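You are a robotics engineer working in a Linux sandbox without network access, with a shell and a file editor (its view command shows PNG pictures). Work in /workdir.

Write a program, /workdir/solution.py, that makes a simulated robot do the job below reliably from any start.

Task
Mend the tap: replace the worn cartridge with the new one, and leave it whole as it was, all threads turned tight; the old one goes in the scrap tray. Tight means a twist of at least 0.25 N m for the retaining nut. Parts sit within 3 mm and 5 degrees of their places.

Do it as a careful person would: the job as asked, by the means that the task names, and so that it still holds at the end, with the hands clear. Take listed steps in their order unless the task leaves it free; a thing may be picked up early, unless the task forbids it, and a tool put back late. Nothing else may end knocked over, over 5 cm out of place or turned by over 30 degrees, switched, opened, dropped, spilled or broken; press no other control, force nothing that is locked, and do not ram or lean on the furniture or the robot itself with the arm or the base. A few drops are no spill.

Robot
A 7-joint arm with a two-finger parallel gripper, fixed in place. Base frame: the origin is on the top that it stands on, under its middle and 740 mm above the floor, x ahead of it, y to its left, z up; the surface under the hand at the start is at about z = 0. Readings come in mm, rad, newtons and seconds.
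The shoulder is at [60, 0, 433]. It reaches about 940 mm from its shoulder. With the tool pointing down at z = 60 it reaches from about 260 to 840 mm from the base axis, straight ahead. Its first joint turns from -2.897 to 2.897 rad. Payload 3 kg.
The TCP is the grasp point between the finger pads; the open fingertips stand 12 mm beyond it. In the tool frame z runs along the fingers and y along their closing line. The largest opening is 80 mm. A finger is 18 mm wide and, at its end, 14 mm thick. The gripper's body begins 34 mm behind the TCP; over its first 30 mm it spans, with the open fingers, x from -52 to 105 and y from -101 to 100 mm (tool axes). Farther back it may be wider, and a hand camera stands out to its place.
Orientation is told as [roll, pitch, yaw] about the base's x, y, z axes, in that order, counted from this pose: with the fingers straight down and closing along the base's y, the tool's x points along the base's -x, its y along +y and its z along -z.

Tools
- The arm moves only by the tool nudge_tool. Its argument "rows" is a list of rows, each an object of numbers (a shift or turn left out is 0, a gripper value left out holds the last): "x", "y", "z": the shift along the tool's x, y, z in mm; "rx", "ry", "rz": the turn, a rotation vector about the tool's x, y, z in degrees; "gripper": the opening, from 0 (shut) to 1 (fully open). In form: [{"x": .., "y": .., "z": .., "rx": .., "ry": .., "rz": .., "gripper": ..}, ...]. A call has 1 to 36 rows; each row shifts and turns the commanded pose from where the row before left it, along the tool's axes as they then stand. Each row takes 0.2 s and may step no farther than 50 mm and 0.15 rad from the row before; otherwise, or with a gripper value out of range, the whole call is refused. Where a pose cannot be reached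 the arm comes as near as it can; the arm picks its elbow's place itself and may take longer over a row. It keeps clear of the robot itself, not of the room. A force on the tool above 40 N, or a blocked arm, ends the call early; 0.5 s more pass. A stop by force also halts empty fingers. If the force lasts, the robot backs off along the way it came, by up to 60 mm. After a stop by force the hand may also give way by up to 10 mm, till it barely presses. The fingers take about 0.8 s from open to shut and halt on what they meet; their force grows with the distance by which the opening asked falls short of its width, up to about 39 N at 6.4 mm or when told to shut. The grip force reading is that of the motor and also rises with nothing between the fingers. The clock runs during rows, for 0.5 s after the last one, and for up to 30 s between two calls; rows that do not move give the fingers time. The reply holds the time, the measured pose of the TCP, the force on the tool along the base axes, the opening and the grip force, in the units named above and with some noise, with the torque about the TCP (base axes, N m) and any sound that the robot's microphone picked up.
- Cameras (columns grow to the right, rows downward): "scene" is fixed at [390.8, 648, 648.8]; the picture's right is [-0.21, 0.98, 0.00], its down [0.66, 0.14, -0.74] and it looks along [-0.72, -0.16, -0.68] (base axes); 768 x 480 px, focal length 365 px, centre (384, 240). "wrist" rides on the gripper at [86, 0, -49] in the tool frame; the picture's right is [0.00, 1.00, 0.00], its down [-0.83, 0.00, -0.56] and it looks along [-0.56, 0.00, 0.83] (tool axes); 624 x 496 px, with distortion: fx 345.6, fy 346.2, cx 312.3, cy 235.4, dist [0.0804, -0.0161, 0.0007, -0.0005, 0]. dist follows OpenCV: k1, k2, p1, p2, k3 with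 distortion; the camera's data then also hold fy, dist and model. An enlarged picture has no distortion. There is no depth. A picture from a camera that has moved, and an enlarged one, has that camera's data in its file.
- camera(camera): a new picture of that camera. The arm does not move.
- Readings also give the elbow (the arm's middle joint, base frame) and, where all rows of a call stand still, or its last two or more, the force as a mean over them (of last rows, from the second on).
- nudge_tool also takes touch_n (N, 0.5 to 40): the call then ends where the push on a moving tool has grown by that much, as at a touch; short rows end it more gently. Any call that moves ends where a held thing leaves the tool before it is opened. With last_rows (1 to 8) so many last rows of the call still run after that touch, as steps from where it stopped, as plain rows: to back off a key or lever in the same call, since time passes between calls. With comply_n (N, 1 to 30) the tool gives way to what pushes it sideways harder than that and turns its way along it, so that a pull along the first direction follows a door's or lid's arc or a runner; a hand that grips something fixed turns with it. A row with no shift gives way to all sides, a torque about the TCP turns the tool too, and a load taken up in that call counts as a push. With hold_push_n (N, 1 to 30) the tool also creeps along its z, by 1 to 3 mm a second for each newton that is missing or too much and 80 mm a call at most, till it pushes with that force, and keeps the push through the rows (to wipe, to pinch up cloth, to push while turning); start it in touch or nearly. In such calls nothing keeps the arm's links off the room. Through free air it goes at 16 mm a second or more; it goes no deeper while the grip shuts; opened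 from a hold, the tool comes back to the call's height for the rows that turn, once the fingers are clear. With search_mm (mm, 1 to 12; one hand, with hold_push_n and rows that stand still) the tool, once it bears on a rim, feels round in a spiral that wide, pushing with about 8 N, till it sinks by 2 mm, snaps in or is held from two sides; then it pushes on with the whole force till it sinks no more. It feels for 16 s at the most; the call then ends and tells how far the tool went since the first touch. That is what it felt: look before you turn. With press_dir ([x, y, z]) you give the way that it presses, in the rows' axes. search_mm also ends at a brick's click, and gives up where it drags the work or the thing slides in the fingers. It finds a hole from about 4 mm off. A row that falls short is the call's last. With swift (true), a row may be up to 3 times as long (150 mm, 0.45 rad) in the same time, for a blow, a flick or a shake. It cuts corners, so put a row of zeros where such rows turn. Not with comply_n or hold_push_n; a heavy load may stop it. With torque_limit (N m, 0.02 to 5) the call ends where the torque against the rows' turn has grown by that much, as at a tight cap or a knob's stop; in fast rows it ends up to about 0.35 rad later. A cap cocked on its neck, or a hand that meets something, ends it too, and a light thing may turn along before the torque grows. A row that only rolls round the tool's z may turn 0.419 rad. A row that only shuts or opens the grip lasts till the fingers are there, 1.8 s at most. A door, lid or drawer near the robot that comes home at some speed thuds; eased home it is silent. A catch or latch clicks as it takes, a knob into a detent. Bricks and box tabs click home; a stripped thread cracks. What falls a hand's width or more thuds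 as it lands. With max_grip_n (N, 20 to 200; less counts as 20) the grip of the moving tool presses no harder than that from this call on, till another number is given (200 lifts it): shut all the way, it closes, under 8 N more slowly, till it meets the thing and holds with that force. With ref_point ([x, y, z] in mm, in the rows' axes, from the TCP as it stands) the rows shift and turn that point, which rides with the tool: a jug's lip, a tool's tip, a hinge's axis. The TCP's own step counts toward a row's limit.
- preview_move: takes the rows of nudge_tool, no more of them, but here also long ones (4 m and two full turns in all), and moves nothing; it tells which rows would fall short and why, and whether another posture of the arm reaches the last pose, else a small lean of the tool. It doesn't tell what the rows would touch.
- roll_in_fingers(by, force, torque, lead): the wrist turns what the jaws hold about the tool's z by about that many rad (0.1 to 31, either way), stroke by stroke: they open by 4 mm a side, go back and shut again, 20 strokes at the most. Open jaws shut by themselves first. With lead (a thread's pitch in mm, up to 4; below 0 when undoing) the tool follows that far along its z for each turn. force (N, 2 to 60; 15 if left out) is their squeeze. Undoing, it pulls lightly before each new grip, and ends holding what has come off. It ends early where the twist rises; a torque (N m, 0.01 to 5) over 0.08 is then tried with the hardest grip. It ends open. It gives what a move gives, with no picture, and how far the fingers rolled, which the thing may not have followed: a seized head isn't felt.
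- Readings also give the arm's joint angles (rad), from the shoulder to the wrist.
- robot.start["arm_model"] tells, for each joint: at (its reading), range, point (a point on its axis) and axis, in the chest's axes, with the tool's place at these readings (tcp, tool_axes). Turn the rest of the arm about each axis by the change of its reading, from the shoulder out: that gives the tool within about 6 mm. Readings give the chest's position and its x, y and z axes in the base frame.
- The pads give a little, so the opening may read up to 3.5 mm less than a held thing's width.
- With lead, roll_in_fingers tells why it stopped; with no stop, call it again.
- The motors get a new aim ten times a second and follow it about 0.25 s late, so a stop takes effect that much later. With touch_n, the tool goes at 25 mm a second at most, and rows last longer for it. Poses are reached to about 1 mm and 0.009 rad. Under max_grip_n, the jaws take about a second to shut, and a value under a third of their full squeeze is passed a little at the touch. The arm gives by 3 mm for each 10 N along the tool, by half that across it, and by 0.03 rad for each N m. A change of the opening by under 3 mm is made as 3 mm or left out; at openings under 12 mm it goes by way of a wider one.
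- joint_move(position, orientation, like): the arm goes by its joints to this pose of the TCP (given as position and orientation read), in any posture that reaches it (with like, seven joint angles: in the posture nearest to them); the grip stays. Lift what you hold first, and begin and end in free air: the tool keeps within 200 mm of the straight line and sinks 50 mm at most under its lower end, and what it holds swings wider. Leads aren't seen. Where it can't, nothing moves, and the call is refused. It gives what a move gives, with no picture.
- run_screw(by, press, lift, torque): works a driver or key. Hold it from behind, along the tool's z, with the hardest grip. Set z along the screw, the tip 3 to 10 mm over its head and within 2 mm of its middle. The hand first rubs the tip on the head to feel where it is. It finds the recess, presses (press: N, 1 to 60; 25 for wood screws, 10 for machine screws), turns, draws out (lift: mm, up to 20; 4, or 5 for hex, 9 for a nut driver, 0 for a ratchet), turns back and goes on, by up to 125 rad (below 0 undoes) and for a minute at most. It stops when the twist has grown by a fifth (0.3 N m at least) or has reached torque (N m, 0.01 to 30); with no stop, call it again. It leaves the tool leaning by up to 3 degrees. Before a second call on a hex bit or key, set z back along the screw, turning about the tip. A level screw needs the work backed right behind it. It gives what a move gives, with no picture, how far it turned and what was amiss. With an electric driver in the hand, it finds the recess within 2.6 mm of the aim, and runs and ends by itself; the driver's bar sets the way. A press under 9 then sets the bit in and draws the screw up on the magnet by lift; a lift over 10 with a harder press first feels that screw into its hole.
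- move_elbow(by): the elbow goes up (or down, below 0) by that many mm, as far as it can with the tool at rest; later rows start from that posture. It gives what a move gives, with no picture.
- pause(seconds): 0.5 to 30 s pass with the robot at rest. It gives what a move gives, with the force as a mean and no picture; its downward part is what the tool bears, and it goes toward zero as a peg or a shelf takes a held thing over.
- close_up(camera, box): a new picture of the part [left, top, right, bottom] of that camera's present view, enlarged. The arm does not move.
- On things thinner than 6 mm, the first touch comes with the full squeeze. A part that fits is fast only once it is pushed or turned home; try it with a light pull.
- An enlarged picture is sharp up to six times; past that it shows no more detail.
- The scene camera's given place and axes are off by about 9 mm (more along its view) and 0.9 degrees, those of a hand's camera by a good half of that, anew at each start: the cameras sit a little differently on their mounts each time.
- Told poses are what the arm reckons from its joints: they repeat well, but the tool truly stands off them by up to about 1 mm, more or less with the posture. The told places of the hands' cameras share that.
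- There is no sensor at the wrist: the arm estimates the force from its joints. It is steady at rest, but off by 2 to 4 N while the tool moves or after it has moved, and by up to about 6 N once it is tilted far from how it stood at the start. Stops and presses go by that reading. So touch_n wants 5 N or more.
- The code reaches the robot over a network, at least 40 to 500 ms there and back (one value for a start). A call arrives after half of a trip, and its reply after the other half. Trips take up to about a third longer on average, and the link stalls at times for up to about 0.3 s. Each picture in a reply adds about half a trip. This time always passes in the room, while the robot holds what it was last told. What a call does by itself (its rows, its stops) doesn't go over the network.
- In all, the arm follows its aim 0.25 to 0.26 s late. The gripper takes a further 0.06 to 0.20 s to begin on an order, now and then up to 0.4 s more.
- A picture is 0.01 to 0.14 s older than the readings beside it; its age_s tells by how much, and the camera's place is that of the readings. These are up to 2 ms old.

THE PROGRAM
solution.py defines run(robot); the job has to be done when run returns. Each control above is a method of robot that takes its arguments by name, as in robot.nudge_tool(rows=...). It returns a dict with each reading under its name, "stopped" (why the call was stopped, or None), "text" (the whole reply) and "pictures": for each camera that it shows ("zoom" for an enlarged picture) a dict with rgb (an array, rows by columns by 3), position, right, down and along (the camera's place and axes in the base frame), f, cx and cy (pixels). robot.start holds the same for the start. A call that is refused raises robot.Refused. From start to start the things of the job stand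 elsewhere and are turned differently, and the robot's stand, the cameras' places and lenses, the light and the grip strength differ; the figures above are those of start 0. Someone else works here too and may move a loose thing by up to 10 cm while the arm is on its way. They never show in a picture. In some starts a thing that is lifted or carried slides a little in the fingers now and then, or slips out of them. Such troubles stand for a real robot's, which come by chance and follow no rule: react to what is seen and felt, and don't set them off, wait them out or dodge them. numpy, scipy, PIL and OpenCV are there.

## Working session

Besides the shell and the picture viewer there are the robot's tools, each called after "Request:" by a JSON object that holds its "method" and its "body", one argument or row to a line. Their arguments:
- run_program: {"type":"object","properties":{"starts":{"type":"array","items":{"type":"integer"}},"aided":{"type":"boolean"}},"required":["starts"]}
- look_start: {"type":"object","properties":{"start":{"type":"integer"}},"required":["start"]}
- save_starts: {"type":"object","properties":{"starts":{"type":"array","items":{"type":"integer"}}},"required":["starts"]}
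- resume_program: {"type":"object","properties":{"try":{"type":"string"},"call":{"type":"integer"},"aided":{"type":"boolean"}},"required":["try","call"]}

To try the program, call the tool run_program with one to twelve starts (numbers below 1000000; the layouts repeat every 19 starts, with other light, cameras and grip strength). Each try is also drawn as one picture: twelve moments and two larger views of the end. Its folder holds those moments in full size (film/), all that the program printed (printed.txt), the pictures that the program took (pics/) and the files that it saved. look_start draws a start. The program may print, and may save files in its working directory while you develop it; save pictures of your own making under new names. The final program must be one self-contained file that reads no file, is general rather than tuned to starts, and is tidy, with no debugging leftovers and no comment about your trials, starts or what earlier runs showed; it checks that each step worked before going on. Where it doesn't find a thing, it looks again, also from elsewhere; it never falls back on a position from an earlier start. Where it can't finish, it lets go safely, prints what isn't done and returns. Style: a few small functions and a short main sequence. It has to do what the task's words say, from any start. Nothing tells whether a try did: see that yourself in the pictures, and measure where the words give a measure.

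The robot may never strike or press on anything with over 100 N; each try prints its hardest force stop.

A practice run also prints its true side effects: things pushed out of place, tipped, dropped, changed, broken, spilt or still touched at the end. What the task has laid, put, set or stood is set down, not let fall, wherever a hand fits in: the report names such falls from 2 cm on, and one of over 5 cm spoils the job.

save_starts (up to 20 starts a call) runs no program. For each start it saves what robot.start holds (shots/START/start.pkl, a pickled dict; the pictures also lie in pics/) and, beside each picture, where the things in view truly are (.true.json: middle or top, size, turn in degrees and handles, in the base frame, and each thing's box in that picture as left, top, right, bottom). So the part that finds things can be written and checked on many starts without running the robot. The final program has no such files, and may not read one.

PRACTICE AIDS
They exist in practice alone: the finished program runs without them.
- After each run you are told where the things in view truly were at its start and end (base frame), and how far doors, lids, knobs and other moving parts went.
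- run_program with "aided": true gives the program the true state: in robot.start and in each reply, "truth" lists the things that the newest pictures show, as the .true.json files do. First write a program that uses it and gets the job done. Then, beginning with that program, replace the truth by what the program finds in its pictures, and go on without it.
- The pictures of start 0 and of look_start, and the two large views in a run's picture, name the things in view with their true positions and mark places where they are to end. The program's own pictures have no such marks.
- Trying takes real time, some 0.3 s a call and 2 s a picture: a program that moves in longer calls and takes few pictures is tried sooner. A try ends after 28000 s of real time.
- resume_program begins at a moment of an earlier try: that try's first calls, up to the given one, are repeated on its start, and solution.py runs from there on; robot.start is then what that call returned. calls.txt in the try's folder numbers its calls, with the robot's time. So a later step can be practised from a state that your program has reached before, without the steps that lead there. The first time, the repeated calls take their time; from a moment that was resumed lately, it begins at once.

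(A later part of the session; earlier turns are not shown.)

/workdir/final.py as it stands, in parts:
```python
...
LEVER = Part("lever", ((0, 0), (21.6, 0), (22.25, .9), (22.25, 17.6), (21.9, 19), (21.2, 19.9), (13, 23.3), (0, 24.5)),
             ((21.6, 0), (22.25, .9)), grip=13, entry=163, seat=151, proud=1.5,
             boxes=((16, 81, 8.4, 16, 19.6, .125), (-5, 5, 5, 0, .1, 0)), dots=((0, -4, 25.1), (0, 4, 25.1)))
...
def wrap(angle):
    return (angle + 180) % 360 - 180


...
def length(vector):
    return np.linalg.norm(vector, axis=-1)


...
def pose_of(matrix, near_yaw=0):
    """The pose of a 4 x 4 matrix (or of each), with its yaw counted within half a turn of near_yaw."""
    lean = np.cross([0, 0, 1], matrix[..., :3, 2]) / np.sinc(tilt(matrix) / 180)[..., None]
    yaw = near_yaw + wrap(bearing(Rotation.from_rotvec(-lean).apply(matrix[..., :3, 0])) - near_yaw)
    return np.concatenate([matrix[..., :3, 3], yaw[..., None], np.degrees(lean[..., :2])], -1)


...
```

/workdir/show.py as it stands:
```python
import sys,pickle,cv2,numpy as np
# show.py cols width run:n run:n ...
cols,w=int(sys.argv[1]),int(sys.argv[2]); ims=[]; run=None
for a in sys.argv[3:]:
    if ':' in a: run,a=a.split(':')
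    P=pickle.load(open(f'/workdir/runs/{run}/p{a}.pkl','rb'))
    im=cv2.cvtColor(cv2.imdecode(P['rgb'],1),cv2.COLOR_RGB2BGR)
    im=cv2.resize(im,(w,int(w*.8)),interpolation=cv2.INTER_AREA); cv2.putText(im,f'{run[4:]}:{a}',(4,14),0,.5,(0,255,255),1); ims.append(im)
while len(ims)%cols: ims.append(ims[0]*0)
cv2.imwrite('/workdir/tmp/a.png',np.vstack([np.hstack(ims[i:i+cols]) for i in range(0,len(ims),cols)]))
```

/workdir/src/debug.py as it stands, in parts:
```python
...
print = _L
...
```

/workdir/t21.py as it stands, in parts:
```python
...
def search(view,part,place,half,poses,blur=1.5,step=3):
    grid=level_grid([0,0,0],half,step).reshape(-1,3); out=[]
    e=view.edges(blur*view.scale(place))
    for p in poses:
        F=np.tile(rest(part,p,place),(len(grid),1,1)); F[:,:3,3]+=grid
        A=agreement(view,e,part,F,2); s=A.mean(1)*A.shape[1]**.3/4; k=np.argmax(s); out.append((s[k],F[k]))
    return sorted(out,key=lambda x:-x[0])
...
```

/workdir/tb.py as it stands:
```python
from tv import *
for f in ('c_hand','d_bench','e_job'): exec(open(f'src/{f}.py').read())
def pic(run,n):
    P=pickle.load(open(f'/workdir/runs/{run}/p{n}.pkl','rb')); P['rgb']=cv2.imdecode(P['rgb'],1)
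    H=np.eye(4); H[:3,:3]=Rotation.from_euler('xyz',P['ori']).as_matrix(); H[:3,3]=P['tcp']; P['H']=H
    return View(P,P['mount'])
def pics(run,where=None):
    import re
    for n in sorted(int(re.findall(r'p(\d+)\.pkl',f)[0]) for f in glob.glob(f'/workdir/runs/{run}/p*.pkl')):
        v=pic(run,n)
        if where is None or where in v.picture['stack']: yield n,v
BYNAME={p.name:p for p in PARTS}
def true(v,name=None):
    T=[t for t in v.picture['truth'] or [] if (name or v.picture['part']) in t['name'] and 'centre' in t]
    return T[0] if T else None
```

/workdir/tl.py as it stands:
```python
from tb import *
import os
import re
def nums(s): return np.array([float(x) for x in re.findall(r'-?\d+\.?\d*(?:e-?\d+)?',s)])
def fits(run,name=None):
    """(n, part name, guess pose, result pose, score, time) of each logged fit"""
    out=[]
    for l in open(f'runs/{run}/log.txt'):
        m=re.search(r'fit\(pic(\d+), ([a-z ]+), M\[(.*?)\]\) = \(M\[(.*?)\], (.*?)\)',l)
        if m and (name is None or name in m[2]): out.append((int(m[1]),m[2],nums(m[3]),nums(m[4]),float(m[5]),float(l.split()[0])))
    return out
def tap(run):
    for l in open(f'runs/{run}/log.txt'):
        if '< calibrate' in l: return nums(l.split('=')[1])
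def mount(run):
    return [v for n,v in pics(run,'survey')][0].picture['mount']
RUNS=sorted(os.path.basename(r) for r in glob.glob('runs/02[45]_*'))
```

View /workdir/tmp/a.png

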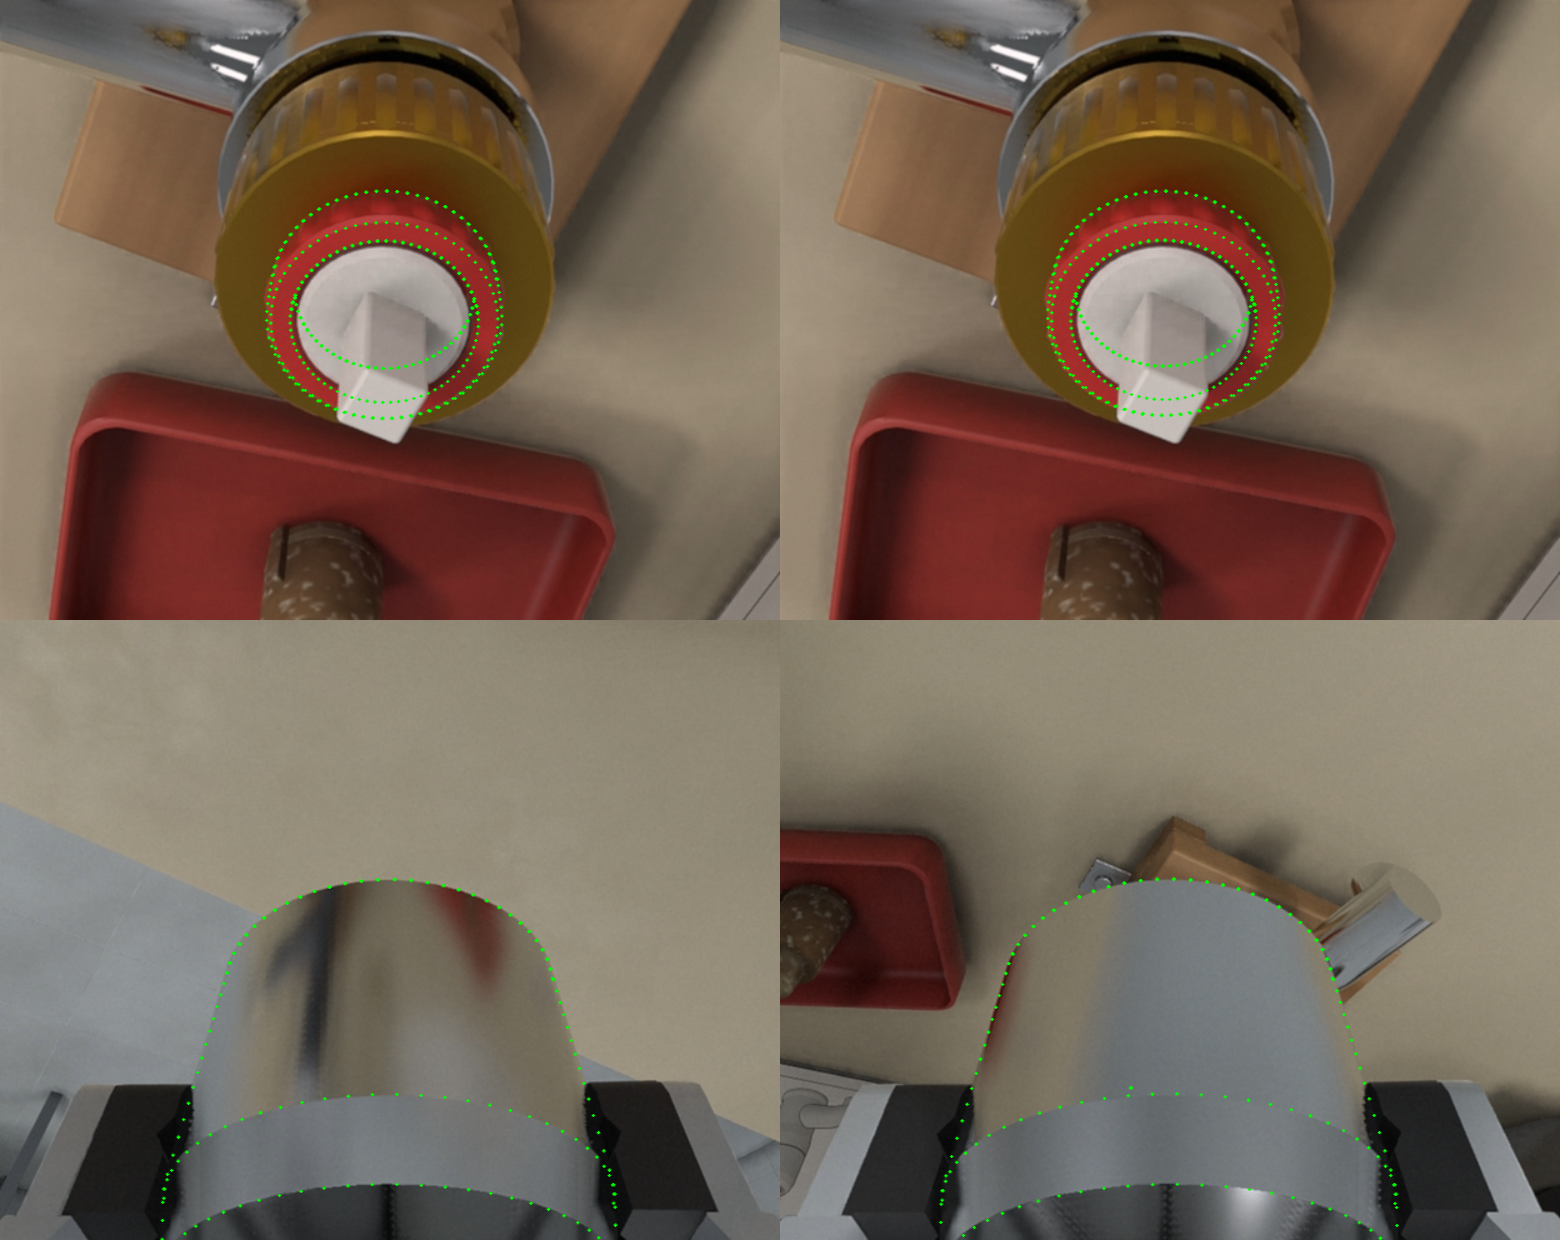

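```bash
cd /workdir && ./lg 030_start64 668 681 170; echo; grep -n "40 N\|force on the tool\b.*above\|blocked" runs/030_start*/log.txt | grep -v "as much as was asked" | cut -c1-260 | head
```

```text
 668.9 #366 nudge_1 [371.6 140.7 194.2 69.1 -0.3 -0. ] F [-1.7, 0.8, -1.1] Tz 0.12 gap 31.5 q3 -0.1 
 670.4 #367 nudge_1 {'touch_n': 8} [371.1 140.5 175.8 69.1 -0.2 -0.2] F [0.0, -0.6, -0.1] Tz 0.18 gap 31.5 q3 -0.1 
 670.4 #368 pic | ring [370.0, 140.0, 161.0] y39 t0 z156.0
 670.4 < fit((pic368), ring, M[371.69 140.44 157.06 -51.16 -0.39 0.09]) = (2.98, M[371.59 140.37 157.21 -51.15 -0.18 -0.03])
 670.4 < fit((pic368), ring, M[371.69 140.44 157.06 -51.16 -0.39 0.09]) = (2.99, M[371.65 140.53 157.08 -51.15 -0.08 -0.06])
 670.4 < measure(ring) = True M[ -3.41 0.18 -12.72 -120.19 0.05 -0.14]
 672.6 #369 nudge_3 {'touch_n': 8} [370.7 140.5 171.1 69.1 -0.2 -0.2] F [0.3, 0.5, -0.4] Tz 0.1 gap 31.5 q3 -0.1 
 674.0 #370 nudge_3 {'touch_n': 8} [370.9 140.8 166.2 69.1 0.2 0.1] F [-0.7, -1.1, -1.2] Tz 0.15 gap 31.5 q3 -0.1 
 676.9 #371 nudge_13 {'touch_n': 7} [371.1 139.8 156. 69.1 0.2 0.1] F [-0.1, -0.6, -1.0] Tz 0.11 gap 31.5 q3 -0.1 STOP 10: touch
 678.3 #372 nudge_2 [371.2 140.9 156.2 69.1 0.2 0.1] F [-0.3, -0.3, -1.1] Tz 0.05 gap 47.5 q3 -0.1 
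 678.3 > check_home(ring, 2)
 680.0 #373 nudge_4 [370.7 140.3 241.3 69.1 0.2 0.1] F [0.7, 0.5, -0.7] Tz -0.05 gap 47.5 q3 -0.1 
 681.0 #374 nudge_1 [369.7 137.5 241.3 69.1 0.2 0.1] F [0.0, -0.3, -1.5] Tz 0.01 gap 47.5 q3 -0.1 
 681.0 #375 pic | ring [370.0, 139.0, 140.0] y39 t0 z136.0
 681.0 < fit((pic375), ring, M[371.88 139.84 136. -45.02 0. 0. ]) = (2.76, M[371.35 138.83 138.41 -45.02 0. 0. ])
 681.0 Trying again, as the ring is not home.
 681.0 > recover(ring)
 681.0 > let_go()

runs/030_start51/log.txt:626: 593.1    #382 nudge_21 {'touch_n': 27} [335.5 244.8 160.7  86.6   0.    0.1] F [0.8, 0.5, 0.9] Tz 0.12 gap 30.2 q3 0.3 stopped in row 13: the force on the tool passed its limit at 40 N (the readings are from after the stop); the  
runs/030_start51/log.txt:730: 667.3    #447 nudge_21 {'touch_n': 27} [334.7 244.3 187.5 135.1  -0.    0. ] F [0.2, 1.2, 1.8] Tz 0.05 gap 3.6 q3 0.5 stopped in row 14: the force on the tool passed its limit at 40 N (the readings are from after the stop); the  {
runs/030_start54/log.txt:815: 882.0    #496 nudge_21 {'touch_n': 27} [ 409.8 -113.9  160.8   26.8   -0.1    0.1] F [0.7, -0.9, 0.1] Tz 0.12 gap 30.0 q3 0.4 stopped in row 11: the force on the tool passed its limit at 40 N (the readings are from after the stop)
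runs/030_start58/log.txt:617: 586.5    #376 nudge_21 {'touch_n': 27} [407.2 173.3 188.1 125.1   1.1   1. ] F [0.0, 0.2, 1.6] Tz 0.03 gap 0.0 q3 0.9 stopped in row 12: the force on the tool passed its limit at 40 N (the readings are from after the stop); the  {
```

```bash
cd /workdir && for r in runs/030_start*; do echo "$r: $(grep Trying $r/log.txt | sed 's/ *Trying again, as the//' | head -6 | tr '\n' ';')"; done; grep -h "stopped in row" runs/030_start*/log.txt | sed 's/.*stopped in row [0-9]*//' | cut -c1-60 | sed 's/[0-9.]\+/N/g' | sort | uniq -c
```

```text
runs/030_start41:  362.8 new cartridge does not lie right in the fingers.;
runs/030_start47:  428.5 new cartridge does not lie right in the fingers.;
runs/030_start51:  330.4 new cartridge does not lie right in the fingers.;
runs/030_start54:  463.2 new cartridge does not go in.; 683.1 limiter ring has been moved.; 764.5 arm did not get to a place.;
runs/030_start56:  363.8 retaining nut has been moved.;
runs/030_start58: 
runs/030_start59: 
runs/030_start62:  424.0 retaining nut has been moved.;
runs/030_start64:  393.4   Trying again, as a part slipped out of the fingers.; 681.0 limiter ring is not home.; 733.0 limiter ring is not home.; 794.6 limiter ring is not home.; 847.9 limiter ring is not home.; 902.2 limiter ring is not home.;
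runs/030_start68: 
runs/030_start72:  700.5 lever does not lie right in the fingers.;
runs/030_start73:  255.4   Trying again, as a part slipped out of the fingers.; 621.9 dome does not lie right in the fingers.; 667.4 dome does not lie right in the fingers.; 705.3 dome does not lie right in the fingers.; 743.6 dome does not lie right in the fingers.; 782.8 dome does not lie right in the fingers.;
    213 : the force on the tool changed by as much as was asked; the
      4 : the force on the tool passed its limit at N N (the readin
      2 : the held thing left the tool; the commanded pose is now th
     26 : the torque grew by the amount asked; the commanded pose is
```

```bash
cd /workdir && ./lq 030_start41 335 365 200 | head -24; echo ------; ./lq 030_start54 375 464 190 | grep -v "fit(" | head -50
```

```text
 352.9 < fit((pic205), new cartridge = (3.61, M[ 281.14 223.89 0. -141.17 0. 0. ])
 362.8 > insert(new cartridge)
 362.8 #211 pic | cartridge [280.0, 223.0, 214.0] y-50 t0 z177.0
 362.8 < fit((pic211), new cartridge = (3.71, M[ 281.74 223.8 176.43 -140.19 0.08 0.43])
 362.8 < fit((pic211), new cartridge = (3.70, M[ 281.62 223.71 176.59 -140.22 0.17 0.33])
 362.8 < measure(new cartridge) = True M[ -0.29 -0.2 -43.93 -179.08 0.19 0.23]
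 362.8 !! the new cartridge does not lie right in the fingers.
 364.9 < fit((pic213), new cartridge = (3.62, M[ 281.83 223.83 176.34 -140.08 0.09 0.43])
 364.9 < fit((pic213), new cartridge = (3.59, M[ 281.72 223.75 176.5 -140.13 0.19 0.32])
 364.9 < measure(new cartridge) = True M[ -0.29 -0.19 -43.94 -179.01 0.19 0.23]
 364.9 #214 preview ok
 364.9 #215 preview ok
 364.9 #216 preview ok
 364.9 #217 preview ok
 364.9 < choose_spot(new cartridge, arr) = ([550. 405. 0.], _) cpu 3
------
 384.0 > insert(new cartridge)
 384.0 #217 pic | cartridge [812.0, -105.0, 213.0] y-30 t0 z176.0
 384.0 < measure(new cartridge) = True M[ 0.59 0.09 -44.22 -179.6 -0.04 -0.63]
 388.5 #219 pic | cartridge [410.0, -115.0, 215.0] y-8 t1 z178.0
 388.5 < measure(new cartridge) = True M[ 0.64 -0.16 -45.19 -172.84 -0.24 -0.7 ]
 393.1 #222 pic | cartridge [410.0, -114.0, 165.0] y-15 t1 z127.0
 393.1 < measure(new cartridge) = True M[ 0.45 -0.2 -45.23 -172.92 -0.24 -0.47]
 398.2 #225 nudge_26 t7 [ 409.4 -114.2 163.6 82.6 0.2 -0.1] F [-0.3, 1.8, 1.6] gap 33.2 STOP 5: touch
 400.6 #228 pic | cartridge [409.0, -115.0, 165.0] y-16 t0 z128.0
 400.6 < measure(new cartridge) = True M[ 0.47 -0.21 -45.22 -173.11 -0.24 -0.48]
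 406.0 #231 nudge_26 t7 [ 409.2 -114.5 163.1 81.2 -0.1 0.1] F [-0.5, 1.9, 1.2] gap 33.2 STOP 5: touch
 408.4 #234 pic | cartridge [409.0, -115.0, 166.0] y-13 t0 z129.0
 408.4 < measure(new cartridge) = True M[ 0.09 -0.17 -45.16 -172.93 -0.14 -0.01]
 414.0 #237 nudge_26 t7 [ 410.2 -113.2 163.2 84.9 0.3 -0.1] F [-2.3, -0.8, 1.2] gap 33.2 STOP 5: touch
 416.4 #240 pic | cartridge [410.0, -116.0, 166.0] y-15 t1 z129.0
 416.4 < measure(new cartridge) = True M[ -0.02 -0.15 -45.12 -173.07 -0.14 0.13]
 421.8 #243 nudge_26 t7 [ 410.8 -114.4 163.2 82.9 -0. 0.1] F [1.1, -0.8, -2.1] gap 33.2 STOP 5: touch
 424.2 #246 pic | cartridge [409.0, -115.0, 166.0] y-15 t1 z129.0
 424.2 < measure(new cartridge) = True M[ -0.15 -0.12 -45.07 -173.13 -0.11 0.29]
 429.7 #249 nudge_26 t7 [ 408.9 -114.2 163. 83.4 -0.1 0.1] F [0.7, 0.7, -0.8] gap 33.2 STOP 6: touch
 432.1 #252 pic | cartridge [409.0, -113.0, 165.0] y-15 t1 z128.0
 432.1 < measure(new cartridge) = True M[ -0.24 -0.12 -45.06 -173.15 -0.09 0.41]
 437.8 #255 nudge_26 t7 [ 409.9 -112.6 162.3 82.8 -0.1 -0.1] F [0.5, -2.7, -2.0] gap 33.2 STOP 7: touch
 440.1 #258 pic | cartridge [410.0, -116.0, 166.0] y-15 t3 z128.0
 440.1 < measure(new cartridge) = True M[ -1.83 0.08 -44.71 -173.37 0.27 2.43]
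 446.2 #261 nudge_26 t7 [ 410.7 -113.9 162.3 83.4 2. -0.1] F [0.6, 0.5, 3.0] gap 33.2 STOP 8: touch
 448.6 #264 pic | cartridge [410.0, -115.0, 165.0] y-19 t3 z127.0
 448.6 < measure(new cartridge) = True M[ -2.68 0.2 -44.49 -173.63 0.26 3.53]
 453.9 #267 nudge_26 t7 [ 409.7 -114.6 162.9 79.5 3.9 -0.7] F [0.4, -1.2, 0.2] gap 33.2 STOP 4: touch
 456.4 #270 pic | cartridge [410.0, -115.0, 165.0] y-11 t0 z128.0
 456.4 < measure(new cartridge) = True M[ -2.73 0.29 -44.47 -173.36 0.46 3.6 ]
 461.9 #273 nudge_26 t7 [ 411. -114.3 162.9 87.4 3.8 -0.2] F [0.4, 0.6, -0.3] gap 33.2 STOP 6: touch
 463.2 !! the new cartridge does not go in.
```

```bash
cd /workdir && ./lg 030_start54 748 772 190 | grep -v "fit(" | head -24; echo -----; ./lq 030_start72 680 800 190 | grep -v "preview" | head -60
```

```text
 752.7 #427 nudge_2 [ 248.8 -268. 235.4 104. -0.3 0. ] F [1.3, -0.9, 1.0] Tz -0.07 gap 48.2 q3 -0.7 
 753.8 #428 move_e0 {'by': 150} [ 248.9 -268. 235.4 104. -0.3 0. ] F [1.2, -0.6, 1.2] Tz -0.07 gap 48.2 q3 -0.7 {'out of reach, approached ': 'row 1'}
 760.9 #429 nudge_31 [ 226.3 -235.7 235.3 -125.6 0.2 0.1] F [0.5, -1.1, -1.1] Tz 0.02 gap 48.2 q3 -0.8 
 762.3 #430 nudge_6 [ 226.4 -235. 173.2 -125.3 0.2 0. ] F [-0.1, -0.8, 1.0] Tz 0.16 gap 48.2 q3 -1.3 {'out of reach, approached ': "row 2 (row 2: the arm would meet the robot's body; short b
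 763.5 #431 nudge_4 [ 226.1 -235.2 170. -125.3 0.2 0.1] F [0.5, 0.0, -0.9] Tz 0.13 gap 48.2 q3 -1.5 {'out of reach, approached ': 'row 1 (row 1: joint 4 at its end (1 is at the shoulder); sh
 764.5 #432 nudge_4 [ 226.1 -235.2 170. -125.3 0.2 0.1] F [0.4, 0.0, -1.1] Tz 0.15 gap 48.2 q3 -1.5 {'out of reach, approached ': 'row 1 (row 1: joint 4 at its end (1 is at the shoulder); sh
 764.5 Trying again, as the arm did not get to a place.
 764.5 > recover(ring)
 764.5 > let_go()
 765.9 #433 nudge_2 [ 226.5 -235.5 169.9 -125.3 0.2 0.1] F [-1.1, -1.9, -1.2] Tz 0.11 gap 64.2 q3 -1.5 
 765.9 > draw_back()
 767.6 #434 nudge_5 [ 226.2 -235.5 230.8 -124.9 0.5 0. ] F [-1.5, -0.3, -1.2] Tz -0.04 gap 64.2 q3 -1.0 
 768.8 #435 nudge_1 [ 226.3 -235.4 236.7 -125. 0. 0.2] F [0.9, -0.9, -0.9] Tz 0.05 gap 64.2 q3 -1.0 
 768.8 > locate(ring)
 768.8 > examine(ring, [ 227.78 -235.81 0. ])
 768.8 > watch([ 227.78 -235.81 0. ], -36.43)
 770.0 #436 move_e0 {'by': 150} [ 226.3 -235.5 236.6 -125. 0. 0.2] F [1.6, -0.6, 0.9] Tz 0.11 gap 64.2 q3 -0.9 {'out of reach, approached ': 'row 1'}
-----
 680.1 #345 nudge_21 t27 [302.3 602.9 161.2 113.4 -0.6 -0.3] F [-1.1, 1.6, 0.9] gap 30.4 STOP 21: touch
 680.1 < press_home = True
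 680.1 > check_home(dome, 2)
 682.9 #348 pic | dome [301.0, 604.0, 126.0] y63 t0 z104.0
 682.9 < fit((pic348), dome = (3.69, M[300.39 603.81 104.34 134.92 0. 0. ])
 682.9 > do(lever)
 682.9 > pick_up(lever)
 682.9 < choose_grip(lever) = [400.47 525.53 13. 131.79 0. 0. ]
 690.0 < fit((pic353), lever = (3.14, M[400.24 525.22 0. -67.83 0. 0. ])
 700.5 > insert(lever)
 700.5 #359 pic | lever [412.0, 498.0, 195.0] y22 t0 z180.0
 700.5 < fit((pic359), lever = (2.60, M[399.75 526.98 179.22 -69.29 0.99 -1.11])
 700.5 < fit((pic359), lever = (2.29, M[400.47 524.8 179.6 -64.14 -2.96 -2.52])
 700.5 < measure(lever) = True M[ -0.18 0.22 -13.51 163.89 0.08 3.83]
 700.5 !! the lever does not lie right in the fingers.
 702.7 < fit((pic361), lever = (2.49, M[400.26 525.4 179.15 -63.89 -3.34 -2.93])
 702.7 < fit((pic361), lever = (2.32, M[400.45 524.91 179.66 -64.23 -2.65 -2.36])
 702.7 < measure(lever) = True M[ -0.1 0.17 -13.44 163.81 0. 3.49]
 702.7 < choose_spot(lever, arr) = ([370. 480. 0.], _)
 707.1 #367 pic | lever [390.0, 458.0, 194.0] y40 t3 z176.0
 707.1 < fit((pic368), lever = (2.70, M[368.17 482.12 179.22 -49.43 1.52 1.04])
 707.1 < fit((pic368), lever = (2.43, M[368.93 481.03 179.86 -49.13 1.22 1.6 ])
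 707.1 < measure(lever) = True M[ 0.59 0.07 -13.32 161.04 -0.16 0.65]
 717.1 #371 nudge_16 t5 [371.8 480. 15.2 150. 0.4 0.7] F [-2.2, 2.2, 0.2] gap 44.1 STOP 11: touch
 722.9 > pick_up(lever)
 722.9 < choose_grip(lever) = [369.76 480.74 13. 151.04 0. 0. ]
 728.2 #379 pic | lever [390.0, 457.0, 15.0] y40 t0 z0.0
 728.2 < fit((pic379), lever = (2.97, M[369.82 480.58 0. -49.44 0. 0. ])
 738.5 > insert(lever)
 738.5 #385 pic | lever [390.0, 457.0, 195.0] y40 t0 z180.0
 738.5 < fit((pic385), lever = (2.72, M[368.19 481.58 179.46 -51.71 1.26 1.28])
 738.5 < fit((pic385), lever = (2.44, M[369.8 480.34 180.13 -49.79 0.24 0.12])
 738.5 < measure(lever) = True M[ -0.09 0.12 -12.43 159.65 0.06 -0.19]
 745.1 #387 pic | lever [280.0, 624.0, 195.0] y-135 t0 z180.0
 745.1 < fit((pic387), lever = (2.59, M[301.04 603.03 179.41 136.26 0.87 0.47])
 745.1 < fit((pic387), lever = (2.46, M[299.95 603.94 179.93 137.75 1.6 1.22])
 745.1 < measure(lever) = True M[ -0.54 0.33 -12.46 162.23 0.55 1.84]
 748.2 #390 pic | lever [281.0, 626.0, 190.0] y-138 t2 z172.0
 748.2 < fit((pic390), lever = (2.68, M[300.99 603.42 174.86 135.2 1.05 -0.22])
 748.2 < fit((pic390), lever = (2.49, M[300.45 603.98 175.2 135.09 0.99 -0.52])
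 748.2 < measure(lever) = True M[ -0.56 0.46 -12.53 162.36 0.92 1.93]
 755.5 #393 nudge_15 t7 [301. 603.9 167.3 -27.8 -0.8 -1.8] F [-0.7, 1.5, 1.7] gap 44.1 STOP 15: touch
 757.0 > press_home(lever)
 766.3 #398 nudge_21 t27 [300.3 604.2 188.3 -27.7 -0.6 -1.5] F [-1.6, 0.6, -0.7] gap 0.0 STOP 20: touch
 766.3 < press_home = True
 766.3 > check_home(lever, 2)
 774.0 #402 pic | lever [281.0, 626.0, 167.0] y-138 t0 z151.0
 774.0 < fit((pic402), lever = (3.16, M[300.16 604.23 151.38 131.62 0. 0. ])
```

```bash
cd /workdir && ./lq 030_start54 330 394 190 | grep -v preview | head -30; python3 show.py 3 520 030_start54:211 217 219 222 030_start72:359 390
```

```text
 344.3 < recognise(pic206, new cartridge, [ 805. -105. 0.]) = (3.81, M[ 813.17 -103.95 0.27 -119.29 0.2 0.18]) cpu 20
 344.3 > pick_up(new cartridge)
 344.3 < choose_grip(new cartridge) = [ 813.17 -103.95 44.3 60.71 0. 0. ]
 374.6 < fit((pic211), new cartridge = (3.56, M[ 813.23 -103.98 0. -120.09 0. 0. ])
 384.0 > insert(new cartridge)
 384.0 #217 pic | cartridge [812.0, -105.0, 213.0] y-30 t0 z176.0
 384.0 < fit((pic217), new cartridge = (3.47, M[ 813.74 -103.71 175.44 -119.7 -0.17 0.03])
 384.0 < fit((pic217), new cartridge = (3.33, M[ 813.57 -103.95 175.96 -119.55 0.27 -0.23])
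 384.0 < measure(new cartridge) = True M[ 0.59 0.09 -44.22 -179.6 -0.04 -0.63]
 388.5 #219 pic | cartridge [410.0, -115.0, 215.0] y-8 t1 z178.0
 388.5 < fit((pic219), new cartridge = (3.04, M[ 411.08 -114.46 177.9 -83.35 -0.89 -0.43])
 388.5 < fit((pic219), new cartridge = (2.93, M[ 411.03 -114.79 178.46 -83.24 -0.4 -0.39])
 388.5 < measure(new cartridge) = True M[ 0.64 -0.16 -45.19 -172.84 -0.24 -0.7 ]
 393.1 #222 pic | cartridge [410.0, -114.0, 165.0] y-15 t1 z127.0
 393.1 < fit((pic222), new cartridge = (2.98, M[ 411.25 -113.67 127.83 -90.2 -1.12 -0.33])
 393.1 < fit((pic222), new cartridge = (2.80, M[ 411.19 -113.94 128.29 -90.22 -0.7 -0.36])
 393.1 < measure(new cartridge) = True M[ 0.45 -0.2 -45.23 -172.92 -0.24 -0.47]
```

View /workdir/tmp/a.png

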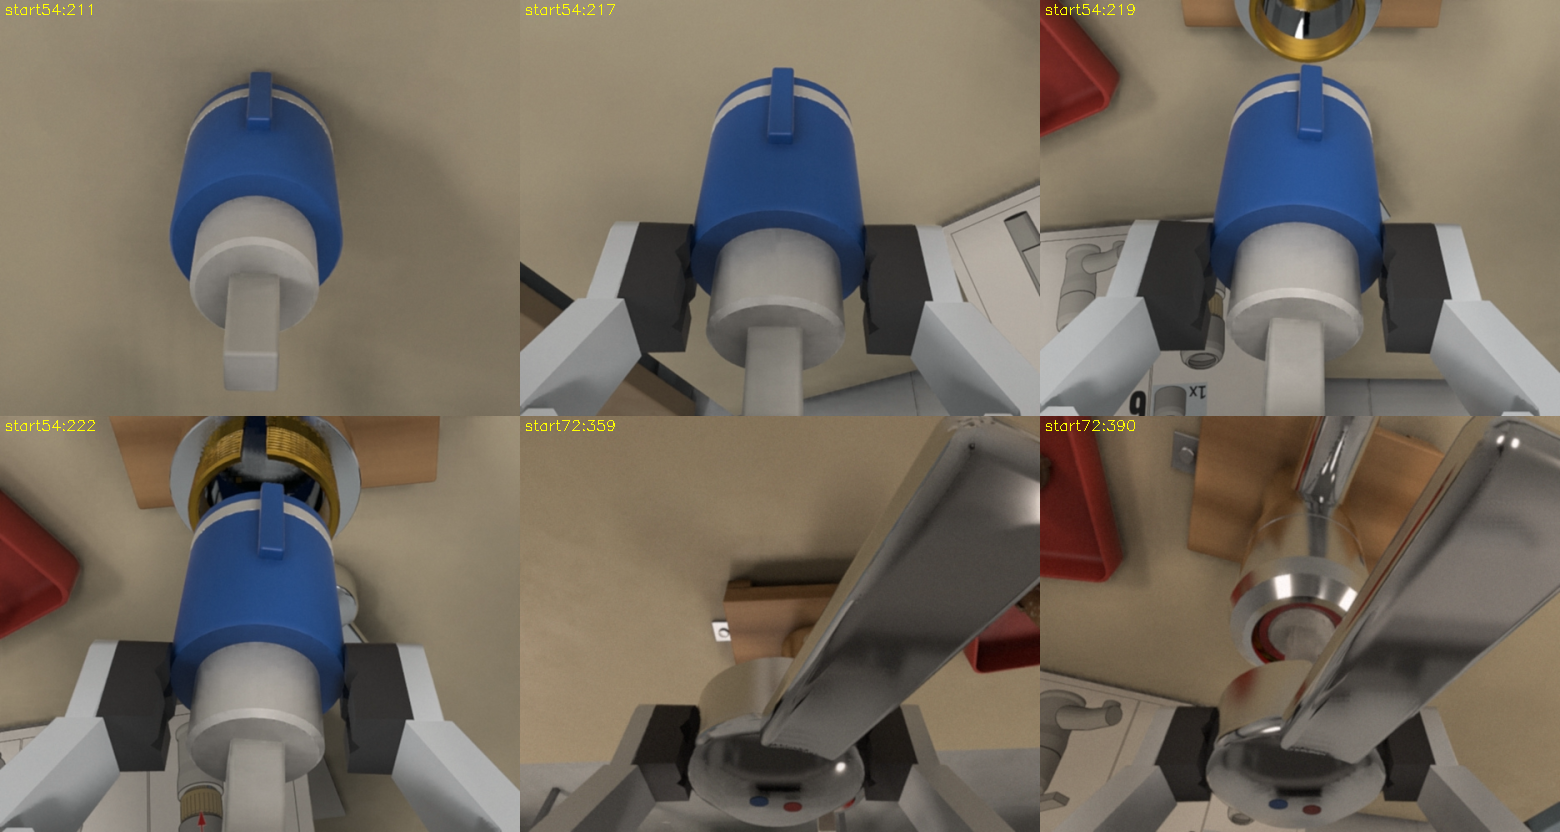

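```bash
cd /workdir && export OMP_NUM_THREADS=1 && cat > t32.py <<'EOF'
from tl import *
def logged(run):
    """measure calls: (n, part, guess matrix, [(score, matrix)...])"""
    out={}
    for l in open(f'runs/{run}/log.txt'):
        m=re.search(r'fit\(\(pic(\d+)\), ([a-z ]+), M\[(.*?)\]\) = \((.*?), M\[(.*?)\]\)',l)
        if m: out.setdefault(int(m[1]),[BYNAME[m[2]],nums(m[3]),[]])[2].append((float(m[4]),nums(m[5])))
    return out
if __name__=='__main__':
  for run in sorted(os.path.basename(r) for r in glob.glob('runs/030_*')):
    for n,(part,g,res) in logged(run).items():
        if part is not LEVER: continue
        v=pic(run,n); t=true(v,'lever')
        if 'measure' not in v.picture['stack'] or not t: continue
        y=t['yaw']-90; hy=wrap(y-pose_of(v.picture['H'])[3])
        print(run[9:],n,'heldyaw %.0f'%hy,'t',t['tilt'],'| guess %.1f'%wrap(g[3]-y),*['| s%.2f dyaw %.1f tilt %.1f'%(s,wrap(p[3]-y),length(p[4:])) for s,p in res[:2]], 'shift',(res[0][1]-res[-1][1])[:3].round(1))
EOF
python3 t32.py
```

```text
41 42 heldyaw 175 t 0 | guess 0.0 | s2.80 dyaw 0.3 tilt 1.2 | s2.70 dyaw 0.1 tilt 0.6 shift [ 0.8 -0.8 -0.7]
41 47 heldyaw 174 t 0 | guess 0.5 | s2.63 dyaw 0.6 tilt 2.7 | s2.62 dyaw 0.6 tilt 0.5 shift [-0.8  0.5 -0.9]
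41 392 heldyaw -179 t 0 | guess -0.6 | s2.89 dyaw -0.4 tilt 0.8 | s2.84 dyaw -0.5 tilt 0.8 shift [-0.4  0.1 -0.2]
41 394 heldyaw -179 t 1 | guess -0.5 | s2.85 dyaw -0.6 tilt 0.8 | s2.84 dyaw -0.6 tilt 0.7 shift [ 0.2 -0.2 -0.1]
41 397 heldyaw -180 t 0 | guess -0.1 | s2.73 dyaw -0.0 tilt 0.5 | s2.66 dyaw -0.1 tilt 0.3 shift [ 0.3 -0.2 -0.2]
47 40 heldyaw -180 t 0 | guess 0.1 | s2.80 dyaw 0.5 tilt 1.9 | s2.73 dyaw -0.1 tilt 0.2 shift [ 0.   0.  -0.3]
47 46 heldyaw 180 t 0 | guess 0.2 | s2.85 dyaw 0.1 tilt 1.2 | s2.82 dyaw 0.1 tilt 1.4 shift [-0.5  0.6 -0.5]
47 392 heldyaw 178 t 0 | guess 1.9 | s2.98 dyaw -0.1 tilt 1.1 | s2.83 dyaw -0.0 tilt 0.8 shift [-0.9  1.1 -0.7]
47 395 heldyaw 178 t 1 | guess -0.2 | s2.75 dyaw 0.2 tilt 1.9 | s2.73 dyaw 0.2 tilt 1.7 shift [-0.4  0.5 -0.4]
47 398 heldyaw 178 t 1 | guess 0.0 | s2.84 dyaw 0.0 tilt 0.3 | s2.71 dyaw 0.4 tilt 0.9 shift [-0.6  0.5 -0.2]
51 40 heldyaw -180 t 0 | guess -0.1 | s2.75 dyaw -0.5 tilt 0.6 | s2.67 dyaw -0.5 tilt 0.5 shift [-0.3  0.5 -0.3]
51 49 heldyaw 180 t 0 | guess -0.3 | s2.88 dyaw 0.3 tilt 0.5 | s2.78 dyaw 0.3 tilt 0.6 shift [-0.4  0.2 -0.2]
51 398 heldyaw 180 t 0 | guess -0.1 | s2.90 dyaw 0.2 tilt 0.6 | s2.76 dyaw 0.3 tilt 0.3 shift [-0.5  0.2 -0.2]
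51 400 heldyaw -180 t 0 | guess -0.1 | s2.71 dyaw -0.2 tilt 0.4 | s2.49 dyaw -0.6 tilt 0.4 shift [-0.6  0.8 -0.4]
51 403 heldyaw -180 t 0 | guess -0.3 | s2.57 dyaw -0.3 tilt 0.5 | s2.52 dyaw -0.3 tilt 0.5 shift [-0.2  0.2 -0.1]
51 409 heldyaw -180 t 0 | guess -0.7 | s2.55 dyaw -0.4 tilt 0.3 | s2.47 dyaw -0.7 tilt 0.4 shift [-0.4  0.5 -0.3]
51 415 heldyaw 180 t 0 | guess -0.1 | s2.63 dyaw -0.2 tilt 0.2 | s2.48 dyaw -0.1 tilt 0.2 shift [-0.3  0.3 -0.2]
51 421 heldyaw -180 t 0 | guess -0.7 | s2.66 dyaw -0.6 tilt 0.3 | s2.61 dyaw -0.6 tilt 0.2 shift [-0.1  0.1 -0.1]
51 427 heldyaw 180 t 0 | guess -0.1 | s2.62 dyaw -0.1 tilt 0.2 | s2.48 dyaw -0.1 tilt 0.3 shift [-0.4  0.4 -0.3]
51 433 heldyaw 180 t 0 | guess -0.1 | s2.53 dyaw -0.1 tilt 0.7 | s2.49 dyaw -0.1 tilt 0.7 shift [-0.2  0.1 -0.1]
51 439 heldyaw 180 t 0 | guess -0.1 | s2.60 dyaw 0.1 tilt 0.2 | s2.54 dyaw -0.1 tilt 0.2 shift [-0.4  0.4 -0.3]
54 43 heldyaw 180 t 0 | guess 0.0 | s3.19 dyaw -0.5 tilt 0.5 | s3.10 dyaw -0.2 tilt 0.3 shift [ 0.  -0.6  0.2]
54 48 heldyaw 180 t 0 | guess -0.4 | s2.97 dyaw -0.2 tilt 0.7 | s2.96 dyaw -0.2 tilt 0.7 shift [-0.1  0.2  0.1]
54 512 heldyaw 177 t 3 | guess 3.3 | s3.05 dyaw 0.2 tilt 3.2 | s3.02 dyaw 0.2 tilt 2.9 shift [-0.3  0.5  0.3]
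54 515 heldyaw 173 t 1 | guess 3.6 | s2.86 dyaw 0.7 tilt 1.1 | s2.84 dyaw 0.7 tilt 1.2 shift [ 0.1 -0.5  0.3]
54 518 heldyaw 174 t 1 | guess -0.1 | s2.85 dyaw -0.5 tilt 1.1 | s2.78 dyaw -0.1 tilt 0.7 shift [ 0.1 -0.2  0.3]
56 45 heldyaw 165 t 0 | guess -0.0 | s2.91 dyaw 0.2 tilt 0.3 | s2.76 dyaw -0.0 tilt 0.2 shift [ 1.2 -0.9 -0.7]
56 51 heldyaw 165 t 0 | guess 0.0 | s2.72 dyaw 2.1 tilt 3.0 | s2.61 dyaw -0.7 tilt 0.4 shift [-0.6  0.2 -0.8]
56 390 heldyaw 171 t 0 | guess -0.7 | s3.01 dyaw 0.3 tilt 2.0 | s2.79 dyaw -0.1 tilt 0.7 shift [-1.5  0.7 -1.1]
56 392 heldyaw 171 t 1 | guess 0.4 | s2.90 dyaw 0.2 tilt 0.8 | s2.68 dyaw 0.7 tilt 0.9 shift [ 1.1 -1.1 -0.7]
56 395 heldyaw 170 t 0 | guess 0.9 | s2.93 dyaw 0.2 tilt 0.3 | s2.70 dyaw 0.6 tilt 0.1 shift [ 1.3 -1.  -0.8]
58 40 heldyaw 180 t 0 | guess -0.1 | s2.47 dyaw 0.0 tilt 1.6 | s2.41 dyaw -0.2 tilt 1.1 shift [-0.1 -0.  -0.1]
58 44 heldyaw 180 t 1 | guess -0.1 | s2.63 dyaw 0.4 tilt 0.2 | s2.57 dyaw 0.3 tilt 0.5 shift [ 0.3 -0.  -0.1]
58 361 heldyaw -169 t 0 | guess -0.9 | s2.53 dyaw -0.7 tilt 2.1 | s2.11 dyaw 0.1 tilt 0.5 shift [ 1.5 -0.6 -0.7]
58 365 heldyaw -169 t 1 | guess -0.2 | s2.80 dyaw -1.1 tilt 1.1 shift [0. 0. 0.]
58 368 heldyaw -169 t 2 | guess -1.2 | s2.82 dyaw -1.2 tilt 0.7 | s2.86 dyaw -1.2 tilt 0.7 shift [ 0.1 -0.1  0.1]
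59 40 heldyaw -180 t 0 | guess -0.1 | s3.06 dyaw -0.4 tilt 0.6 | s3.09 dyaw -0.2 tilt 0.0 shift [-0.1 -0.1 -0.1]
59 44 heldyaw -180 t 0 | guess -0.6 | s2.79 dyaw -0.9 tilt 1.4 | s2.82 dyaw -0.6 tilt 0.6 shift [ 0.1 -0.1  0.1]
59 359 heldyaw 180 t 0 | guess 0.4 | s2.91 dyaw 0.0 tilt 0.1 | s2.86 dyaw 0.1 tilt 0.1 shift [-0.   0.3  0.2]
59 362 heldyaw 180 t 0 | guess -0.3 | s3.01 dyaw -0.6 tilt 1.1 | s2.98 dyaw -0.4 tilt 1.4 shift [-0.3  0.8 -0.4]
59 365 heldyaw 180 t 2 | guess 0.0 | s2.85 dyaw 0.0 tilt 1.2 | s2.99 dyaw 0.0 tilt 0.8 shift [-0.2  0.7 -0.4]
62 40 heldyaw 180 t 0 | guess -0.0 | s2.65 dyaw 0.2 tilt 1.1 | s2.66 dyaw 0.1 tilt 1.0 shift [-0.   0.1 -0.1]
62 45 heldyaw -180 t 1 | guess -0.1 | s2.80 dyaw 0.2 tilt 0.8 | s2.68 dyaw 0.1 tilt 0.6 shift [ 0.2 -1.4 -0.7]
62 412 heldyaw -180 t 0 | guess -0.7 | s2.80 dyaw 0.3 tilt 1.5 | s2.63 dyaw 0.4 tilt 1.2 shift [ 0.1 -0.7 -0.4]
62 414 heldyaw -180 t 1 | guess 0.6 | s3.05 dyaw 0.2 tilt 0.8 | s2.87 dyaw 0.2 tilt 0.8 shift [-0.1  0.6 -0.2]
62 417 heldyaw -180 t 2 | guess 0.3 | s2.93 dyaw 0.0 tilt 0.8 | s2.83 dyaw 0.4 tilt 0.1 shift [-0.2  1.  -0.4]
64 47 heldyaw -180 t 0 | guess -0.0 | s3.45 dyaw -0.4 tilt 0.4 shift [0. 0. 0.]
64 55 heldyaw 180 t 0 | guess -0.1 | s3.34 dyaw 0.5 tilt 0.8 | s3.35 dyaw 0.4 tilt 0.7 shift [ 0.1  0.1 -0.1]
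68 51 heldyaw -180 t 0 | guess -0.1 | s3.10 dyaw -0.5 tilt 1.0 | s3.08 dyaw -0.4 tilt 1.7 shift [-0.6  0.4 -0.2]
68 56 heldyaw -180 t 2 | guess -0.5 | s2.83 dyaw -0.8 tilt 1.2 | s2.83 dyaw -0.2 tilt 2.3 shift [-0.1 -0.2 -0.2]
68 376 heldyaw 179 t 0 | guess 0.7 | s2.79 dyaw 0.2 tilt 0.6 | s2.72 dyaw 0.2 tilt 0.8 shift [-0.2  0.3 -0.1]
68 379 heldyaw 179 t 1 | guess -0.2 | s2.86 dyaw -0.6 tilt 0.8 | s2.79 dyaw -0.2 tilt 1.5 shift [ 0.2 -0.2 -0.1]
68 382 heldyaw 179 t 0 | guess -0.3 | s2.93 dyaw -0.7 tilt 1.2 | s2.93 dyaw -0.7 tilt 1.2 shift [-0.   0.1 -0.1]
72 46 heldyaw 157 t 0 | guess -0.1 | s2.73 dyaw 0.3 tilt 0.5 | s2.58 dyaw 0.5 tilt 0.3 shift [ 0.8 -0.4 -0.4]
72 51 heldyaw 157 t 0 | guess 0.0 | s2.52 dyaw -3.4 tilt 1.6 | s2.18 dyaw -0.7 tilt 0.1 shift [-0.7  1.5 -0.6]
72 359 heldyaw 160 t 0 | guess 0.1 | s2.60 dyaw -1.3 tilt 1.5 | s2.29 dyaw 3.9 tilt 3.9 shift [-0.7  2.2 -0.4]
72 361 heldyaw 160 t 0 | guess 3.8 | s2.49 dyaw 4.1 tilt 4.4 | s2.32 dyaw 3.8 tilt 3.5 shift [-0.2  0.5 -0.5]
72 368 heldyaw 160 t 3 | guess 3.7 | s2.70 dyaw 0.6 tilt 1.8 | s2.43 dyaw 0.9 tilt 2.0 shift [-0.8  1.1 -0.6]
72 385 heldyaw 159 t 0 | guess 0.6 | s2.72 dyaw -1.7 tilt 1.8 | s2.44 dyaw 0.2 tilt 0.3 shift [-1.6  1.2 -0.7]
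72 387 heldyaw 160 t 0 | guess 0.2 | s2.59 dyaw 1.3 tilt 1.0 | s2.46 dyaw 2.8 tilt 2.0 shift [ 1.1 -0.9 -0.5]
72 390 heldyaw 159 t 2 | guess 3.0 | s2.68 dyaw 3.2 tilt 1.1 | s2.49 dyaw 3.1 tilt 1.1 shift [ 0.5 -0.6 -0.3]
73 41 heldyaw -180 t 0 | guess -0.1 | s1.77 dyaw 0.1 tilt 1.4 | s1.48 dyaw -0.6 tilt 0.8 shift [-0.5  1.5 -0.9]
73 46 heldyaw 180 t 0 | guess -0.1 | s1.65 dyaw 0.1 tilt 0.1 | s1.60 dyaw 0.5 tilt 0.8 shift [-0.1  0.3 -0.2]
```

```bash
cd /workdir && ./lq 030_start51 596 670 190 | grep -v "preview" | cut -c1-150 | head -70; grep "< calibrate" runs/030_start51/log.txt;  grep -m2 "lever" runs/030_start51/log.txt | cut -c1-200
```

```text
 596.3 #386 pic | dome [335.0, 245.0, 126.0] y32 t0 z104.0
 596.3 < fit((pic386), dome = (3.61, M[334.33 244.12 103.39 -44.99 0. 0. ])
 596.3 > do(lever)
 596.3 > pick_up(lever)
 596.3 < choose_grip(lever) = [490.59 239.98 13. 165.36 0. 0. ]
 603.8 < fit((pic392), lever = (2.95, M[490.89 240.05 0. -15. 0. 0. ])
 612.1 > insert(lever)
 612.1 #398 pic | lever [520.0, 234.0, 195.0] y75 t0 z179.0
 612.1 < fit((pic398), lever = (2.90, M[489.72 240.3 178.83 -14.77 -0.03 0.6 ])
 612.1 < fit((pic398), lever = (2.76, M[490.26 240.09 179.07 -14.67 -0.23 0.26])
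 612.1 < measure(lever) = True M[ -0.03 0.18 -13.96 -179.64 0.37 -0.3 ]
 614.1 #400 pic | lever [356.0, 224.0, 195.0] y45 t0 z179.0
 614.1 < fit((pic400), lever = (2.71, M[334.14 245. 178.88 -45.21 0.28 0.22])
 614.1 < fit((pic400), lever = (2.49, M[334.74 244.23 179.25 -45.64 -0.36 -0.2 ])
 614.1 < measure(lever) = True M[ -0.12 0.14 -14.01 179.77 0.25 0.1 ]
 616.1 #403 pic | lever [357.0, 224.0, 191.0] y45 t0 z175.0
 616.1 < fit((pic403), lever = (2.57, M[335.05 244.39 175.11 -45.3 -0.54 0.03])
 616.1 < fit((pic403), lever = (2.52, M[335.23 244.23 175.24 -45.31 -0.52 0.06])
 616.1 < measure(lever) = True M[ -0.1 0.14 -14.01 179.77 0.22 0.02]
 620.0 #406 nudge_15 t7 [335.2 244.6 179.4 135. 0.4 -0. ] F [0.4, -0.6, 1.5] gap 44.6 STOP 5: touch
 622.1 #409 pic | lever [356.0, 224.0, 190.0] y44 t0 z175.0
 622.1 < fit((pic409), lever = (2.55, M[334.18 244.18 174.58 -46.45 -0.18 0.22])
 622.1 < fit((pic409), lever = (2.47, M[334.61 243.71 174.88 -46.71 -0.41 0.03])
 622.1 < measure(lever) = True M[ -0.11 0.09 -14.01 179.77 0.12 0.06]
 626.3 #412 nudge_15 t7 [335.1 244.5 179.3 133.1 -0.2 0.1] F [-0.1, -1.6, -1.0] gap 44.6 STOP 5: touch
 628.3 #415 pic | lever [356.0, 225.0, 191.0] y47 t0 z175.0
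 628.3 < fit((pic415), lever = (2.63, M[333.82 244.05 175.48 -43.15 -0.18 -0.12])
 628.3 < fit((pic415), lever = (2.48, M[334.08 243.76 175.7 -43.13 -0.15 -0.04])
 628.3 < measure(lever) = True M[ -0.09 0.12 -13.99 179.75 0.21 -0.01]
 632.7 #418 nudge_15 t7 [334.6 244.6 179.9 137.1 0. -0.2] F [2.5, -1.3, -0.7] gap 44.6 STOP 5: touch
 634.7 #421 pic | lever [357.0, 225.0, 190.0] y46 t0 z175.0
 634.7 < fit((pic421), lever = (2.66, M[334.71 244.27 174.85 -44.63 -0.27 -0.03])
 634.7 < fit((pic421), lever = (2.61, M[334.8 244.18 174.91 -44.63 -0.22 0. ])
 634.7 < measure(lever) = True M[ -0.11 0.16 -14.01 179.76 0.28 0.03]
 638.6 #424 nudge_15 t7 [335.3 244.6 179.4 135.2 0.1 -0.1] F [-0.4, -0.2, 1.3] gap 44.6 STOP 4: touch
 640.6 #427 pic | lever [356.0, 224.0, 191.0] y45 t0 z176.0
 640.6 < fit((pic427), lever = (2.62, M[333.64 244.5 175.4 -45.14 -0.22 -0.04])
 640.6 < fit((pic427), lever = (2.48, M[334. 244.1 175.67 -45.1 -0.29 -0.06])
 640.6 < measure(lever) = True M[ -0.14 0.15 -13.99 179.76 0.29 0.15]
 645.0 #430 nudge_15 t7 [334.3 244.6 180.1 135.1 0.1 -0.1] F [2.2, -0.2, 0.1] gap 44.6 STOP 5: touch
 647.1 #433 pic | lever [355.0, 225.0, 190.0] y45 t0 z175.0
 647.1 < fit((pic433), lever = (2.53, M[333.38 245.16 174.72 -45.14 -0.61 0.35])
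 647.1 < fit((pic433), lever = (2.49, M[333.54 245.03 174.83 -45.14 -0.62 0.32])
 647.1 < measure(lever) = True M[ -0.12 0.15 -14. 179.76 0.27 0.1 ]
 651.0 #436 nudge_15 t7 [335.3 245.7 180.2 135.2 0.1 -0.1] F [0.1, -1.0, 0.6] gap 44.6 STOP 4: touch
 653.0 #439 pic | lever [356.0, 224.0, 191.0] y45 t0 z176.0
 653.0 < fit((pic439), lever = (2.60, M[333.98 243.79 175.42 -44.9 -0.01 0.2 ])
 653.0 < fit((pic439), lever = (2.54, M[334.4 243.35 175.69 -45.13 -0.24 0. ])
 653.0 < measure(lever) = True M[ -0.12 0.15 -14. 179.76 0.3 0.09]
 659.1 #442 nudge_15 t7 [335.2 244.1 167.9 135.2 0.1 -0. ] F [0.6, -1.1, 3.9] gap 44.6 STOP 15: touch
 660.7 > press_home(lever)
 667.3 #447 nudge_21 t27 [334.7 244.3 187.5 135.1 -0. 0. ] F [0.2, 1.2, 1.8] gap 3.6 STOP 14: the force on the tool passed its limit at 40 N (the read
 667.3 < press_home = True
 667.3 > check_home(lever, 2)
  23.1  < calibrate = [334.49 243.7    0.   -44.99   0.     0.  ]
   1.8   #2 pic | cartridge [592.0, 601.0, 37.0] y-127 t0 z0.0 | dome [335.0, 245.0, 126.0] y45 t0 z104.0 | lever [356.0, 224.0, 167.0] y45 t0 z151.0 | tray [526.0, 399.0, 14.0] y-99 t0 z0.0
  41.6  > do(lever)
```

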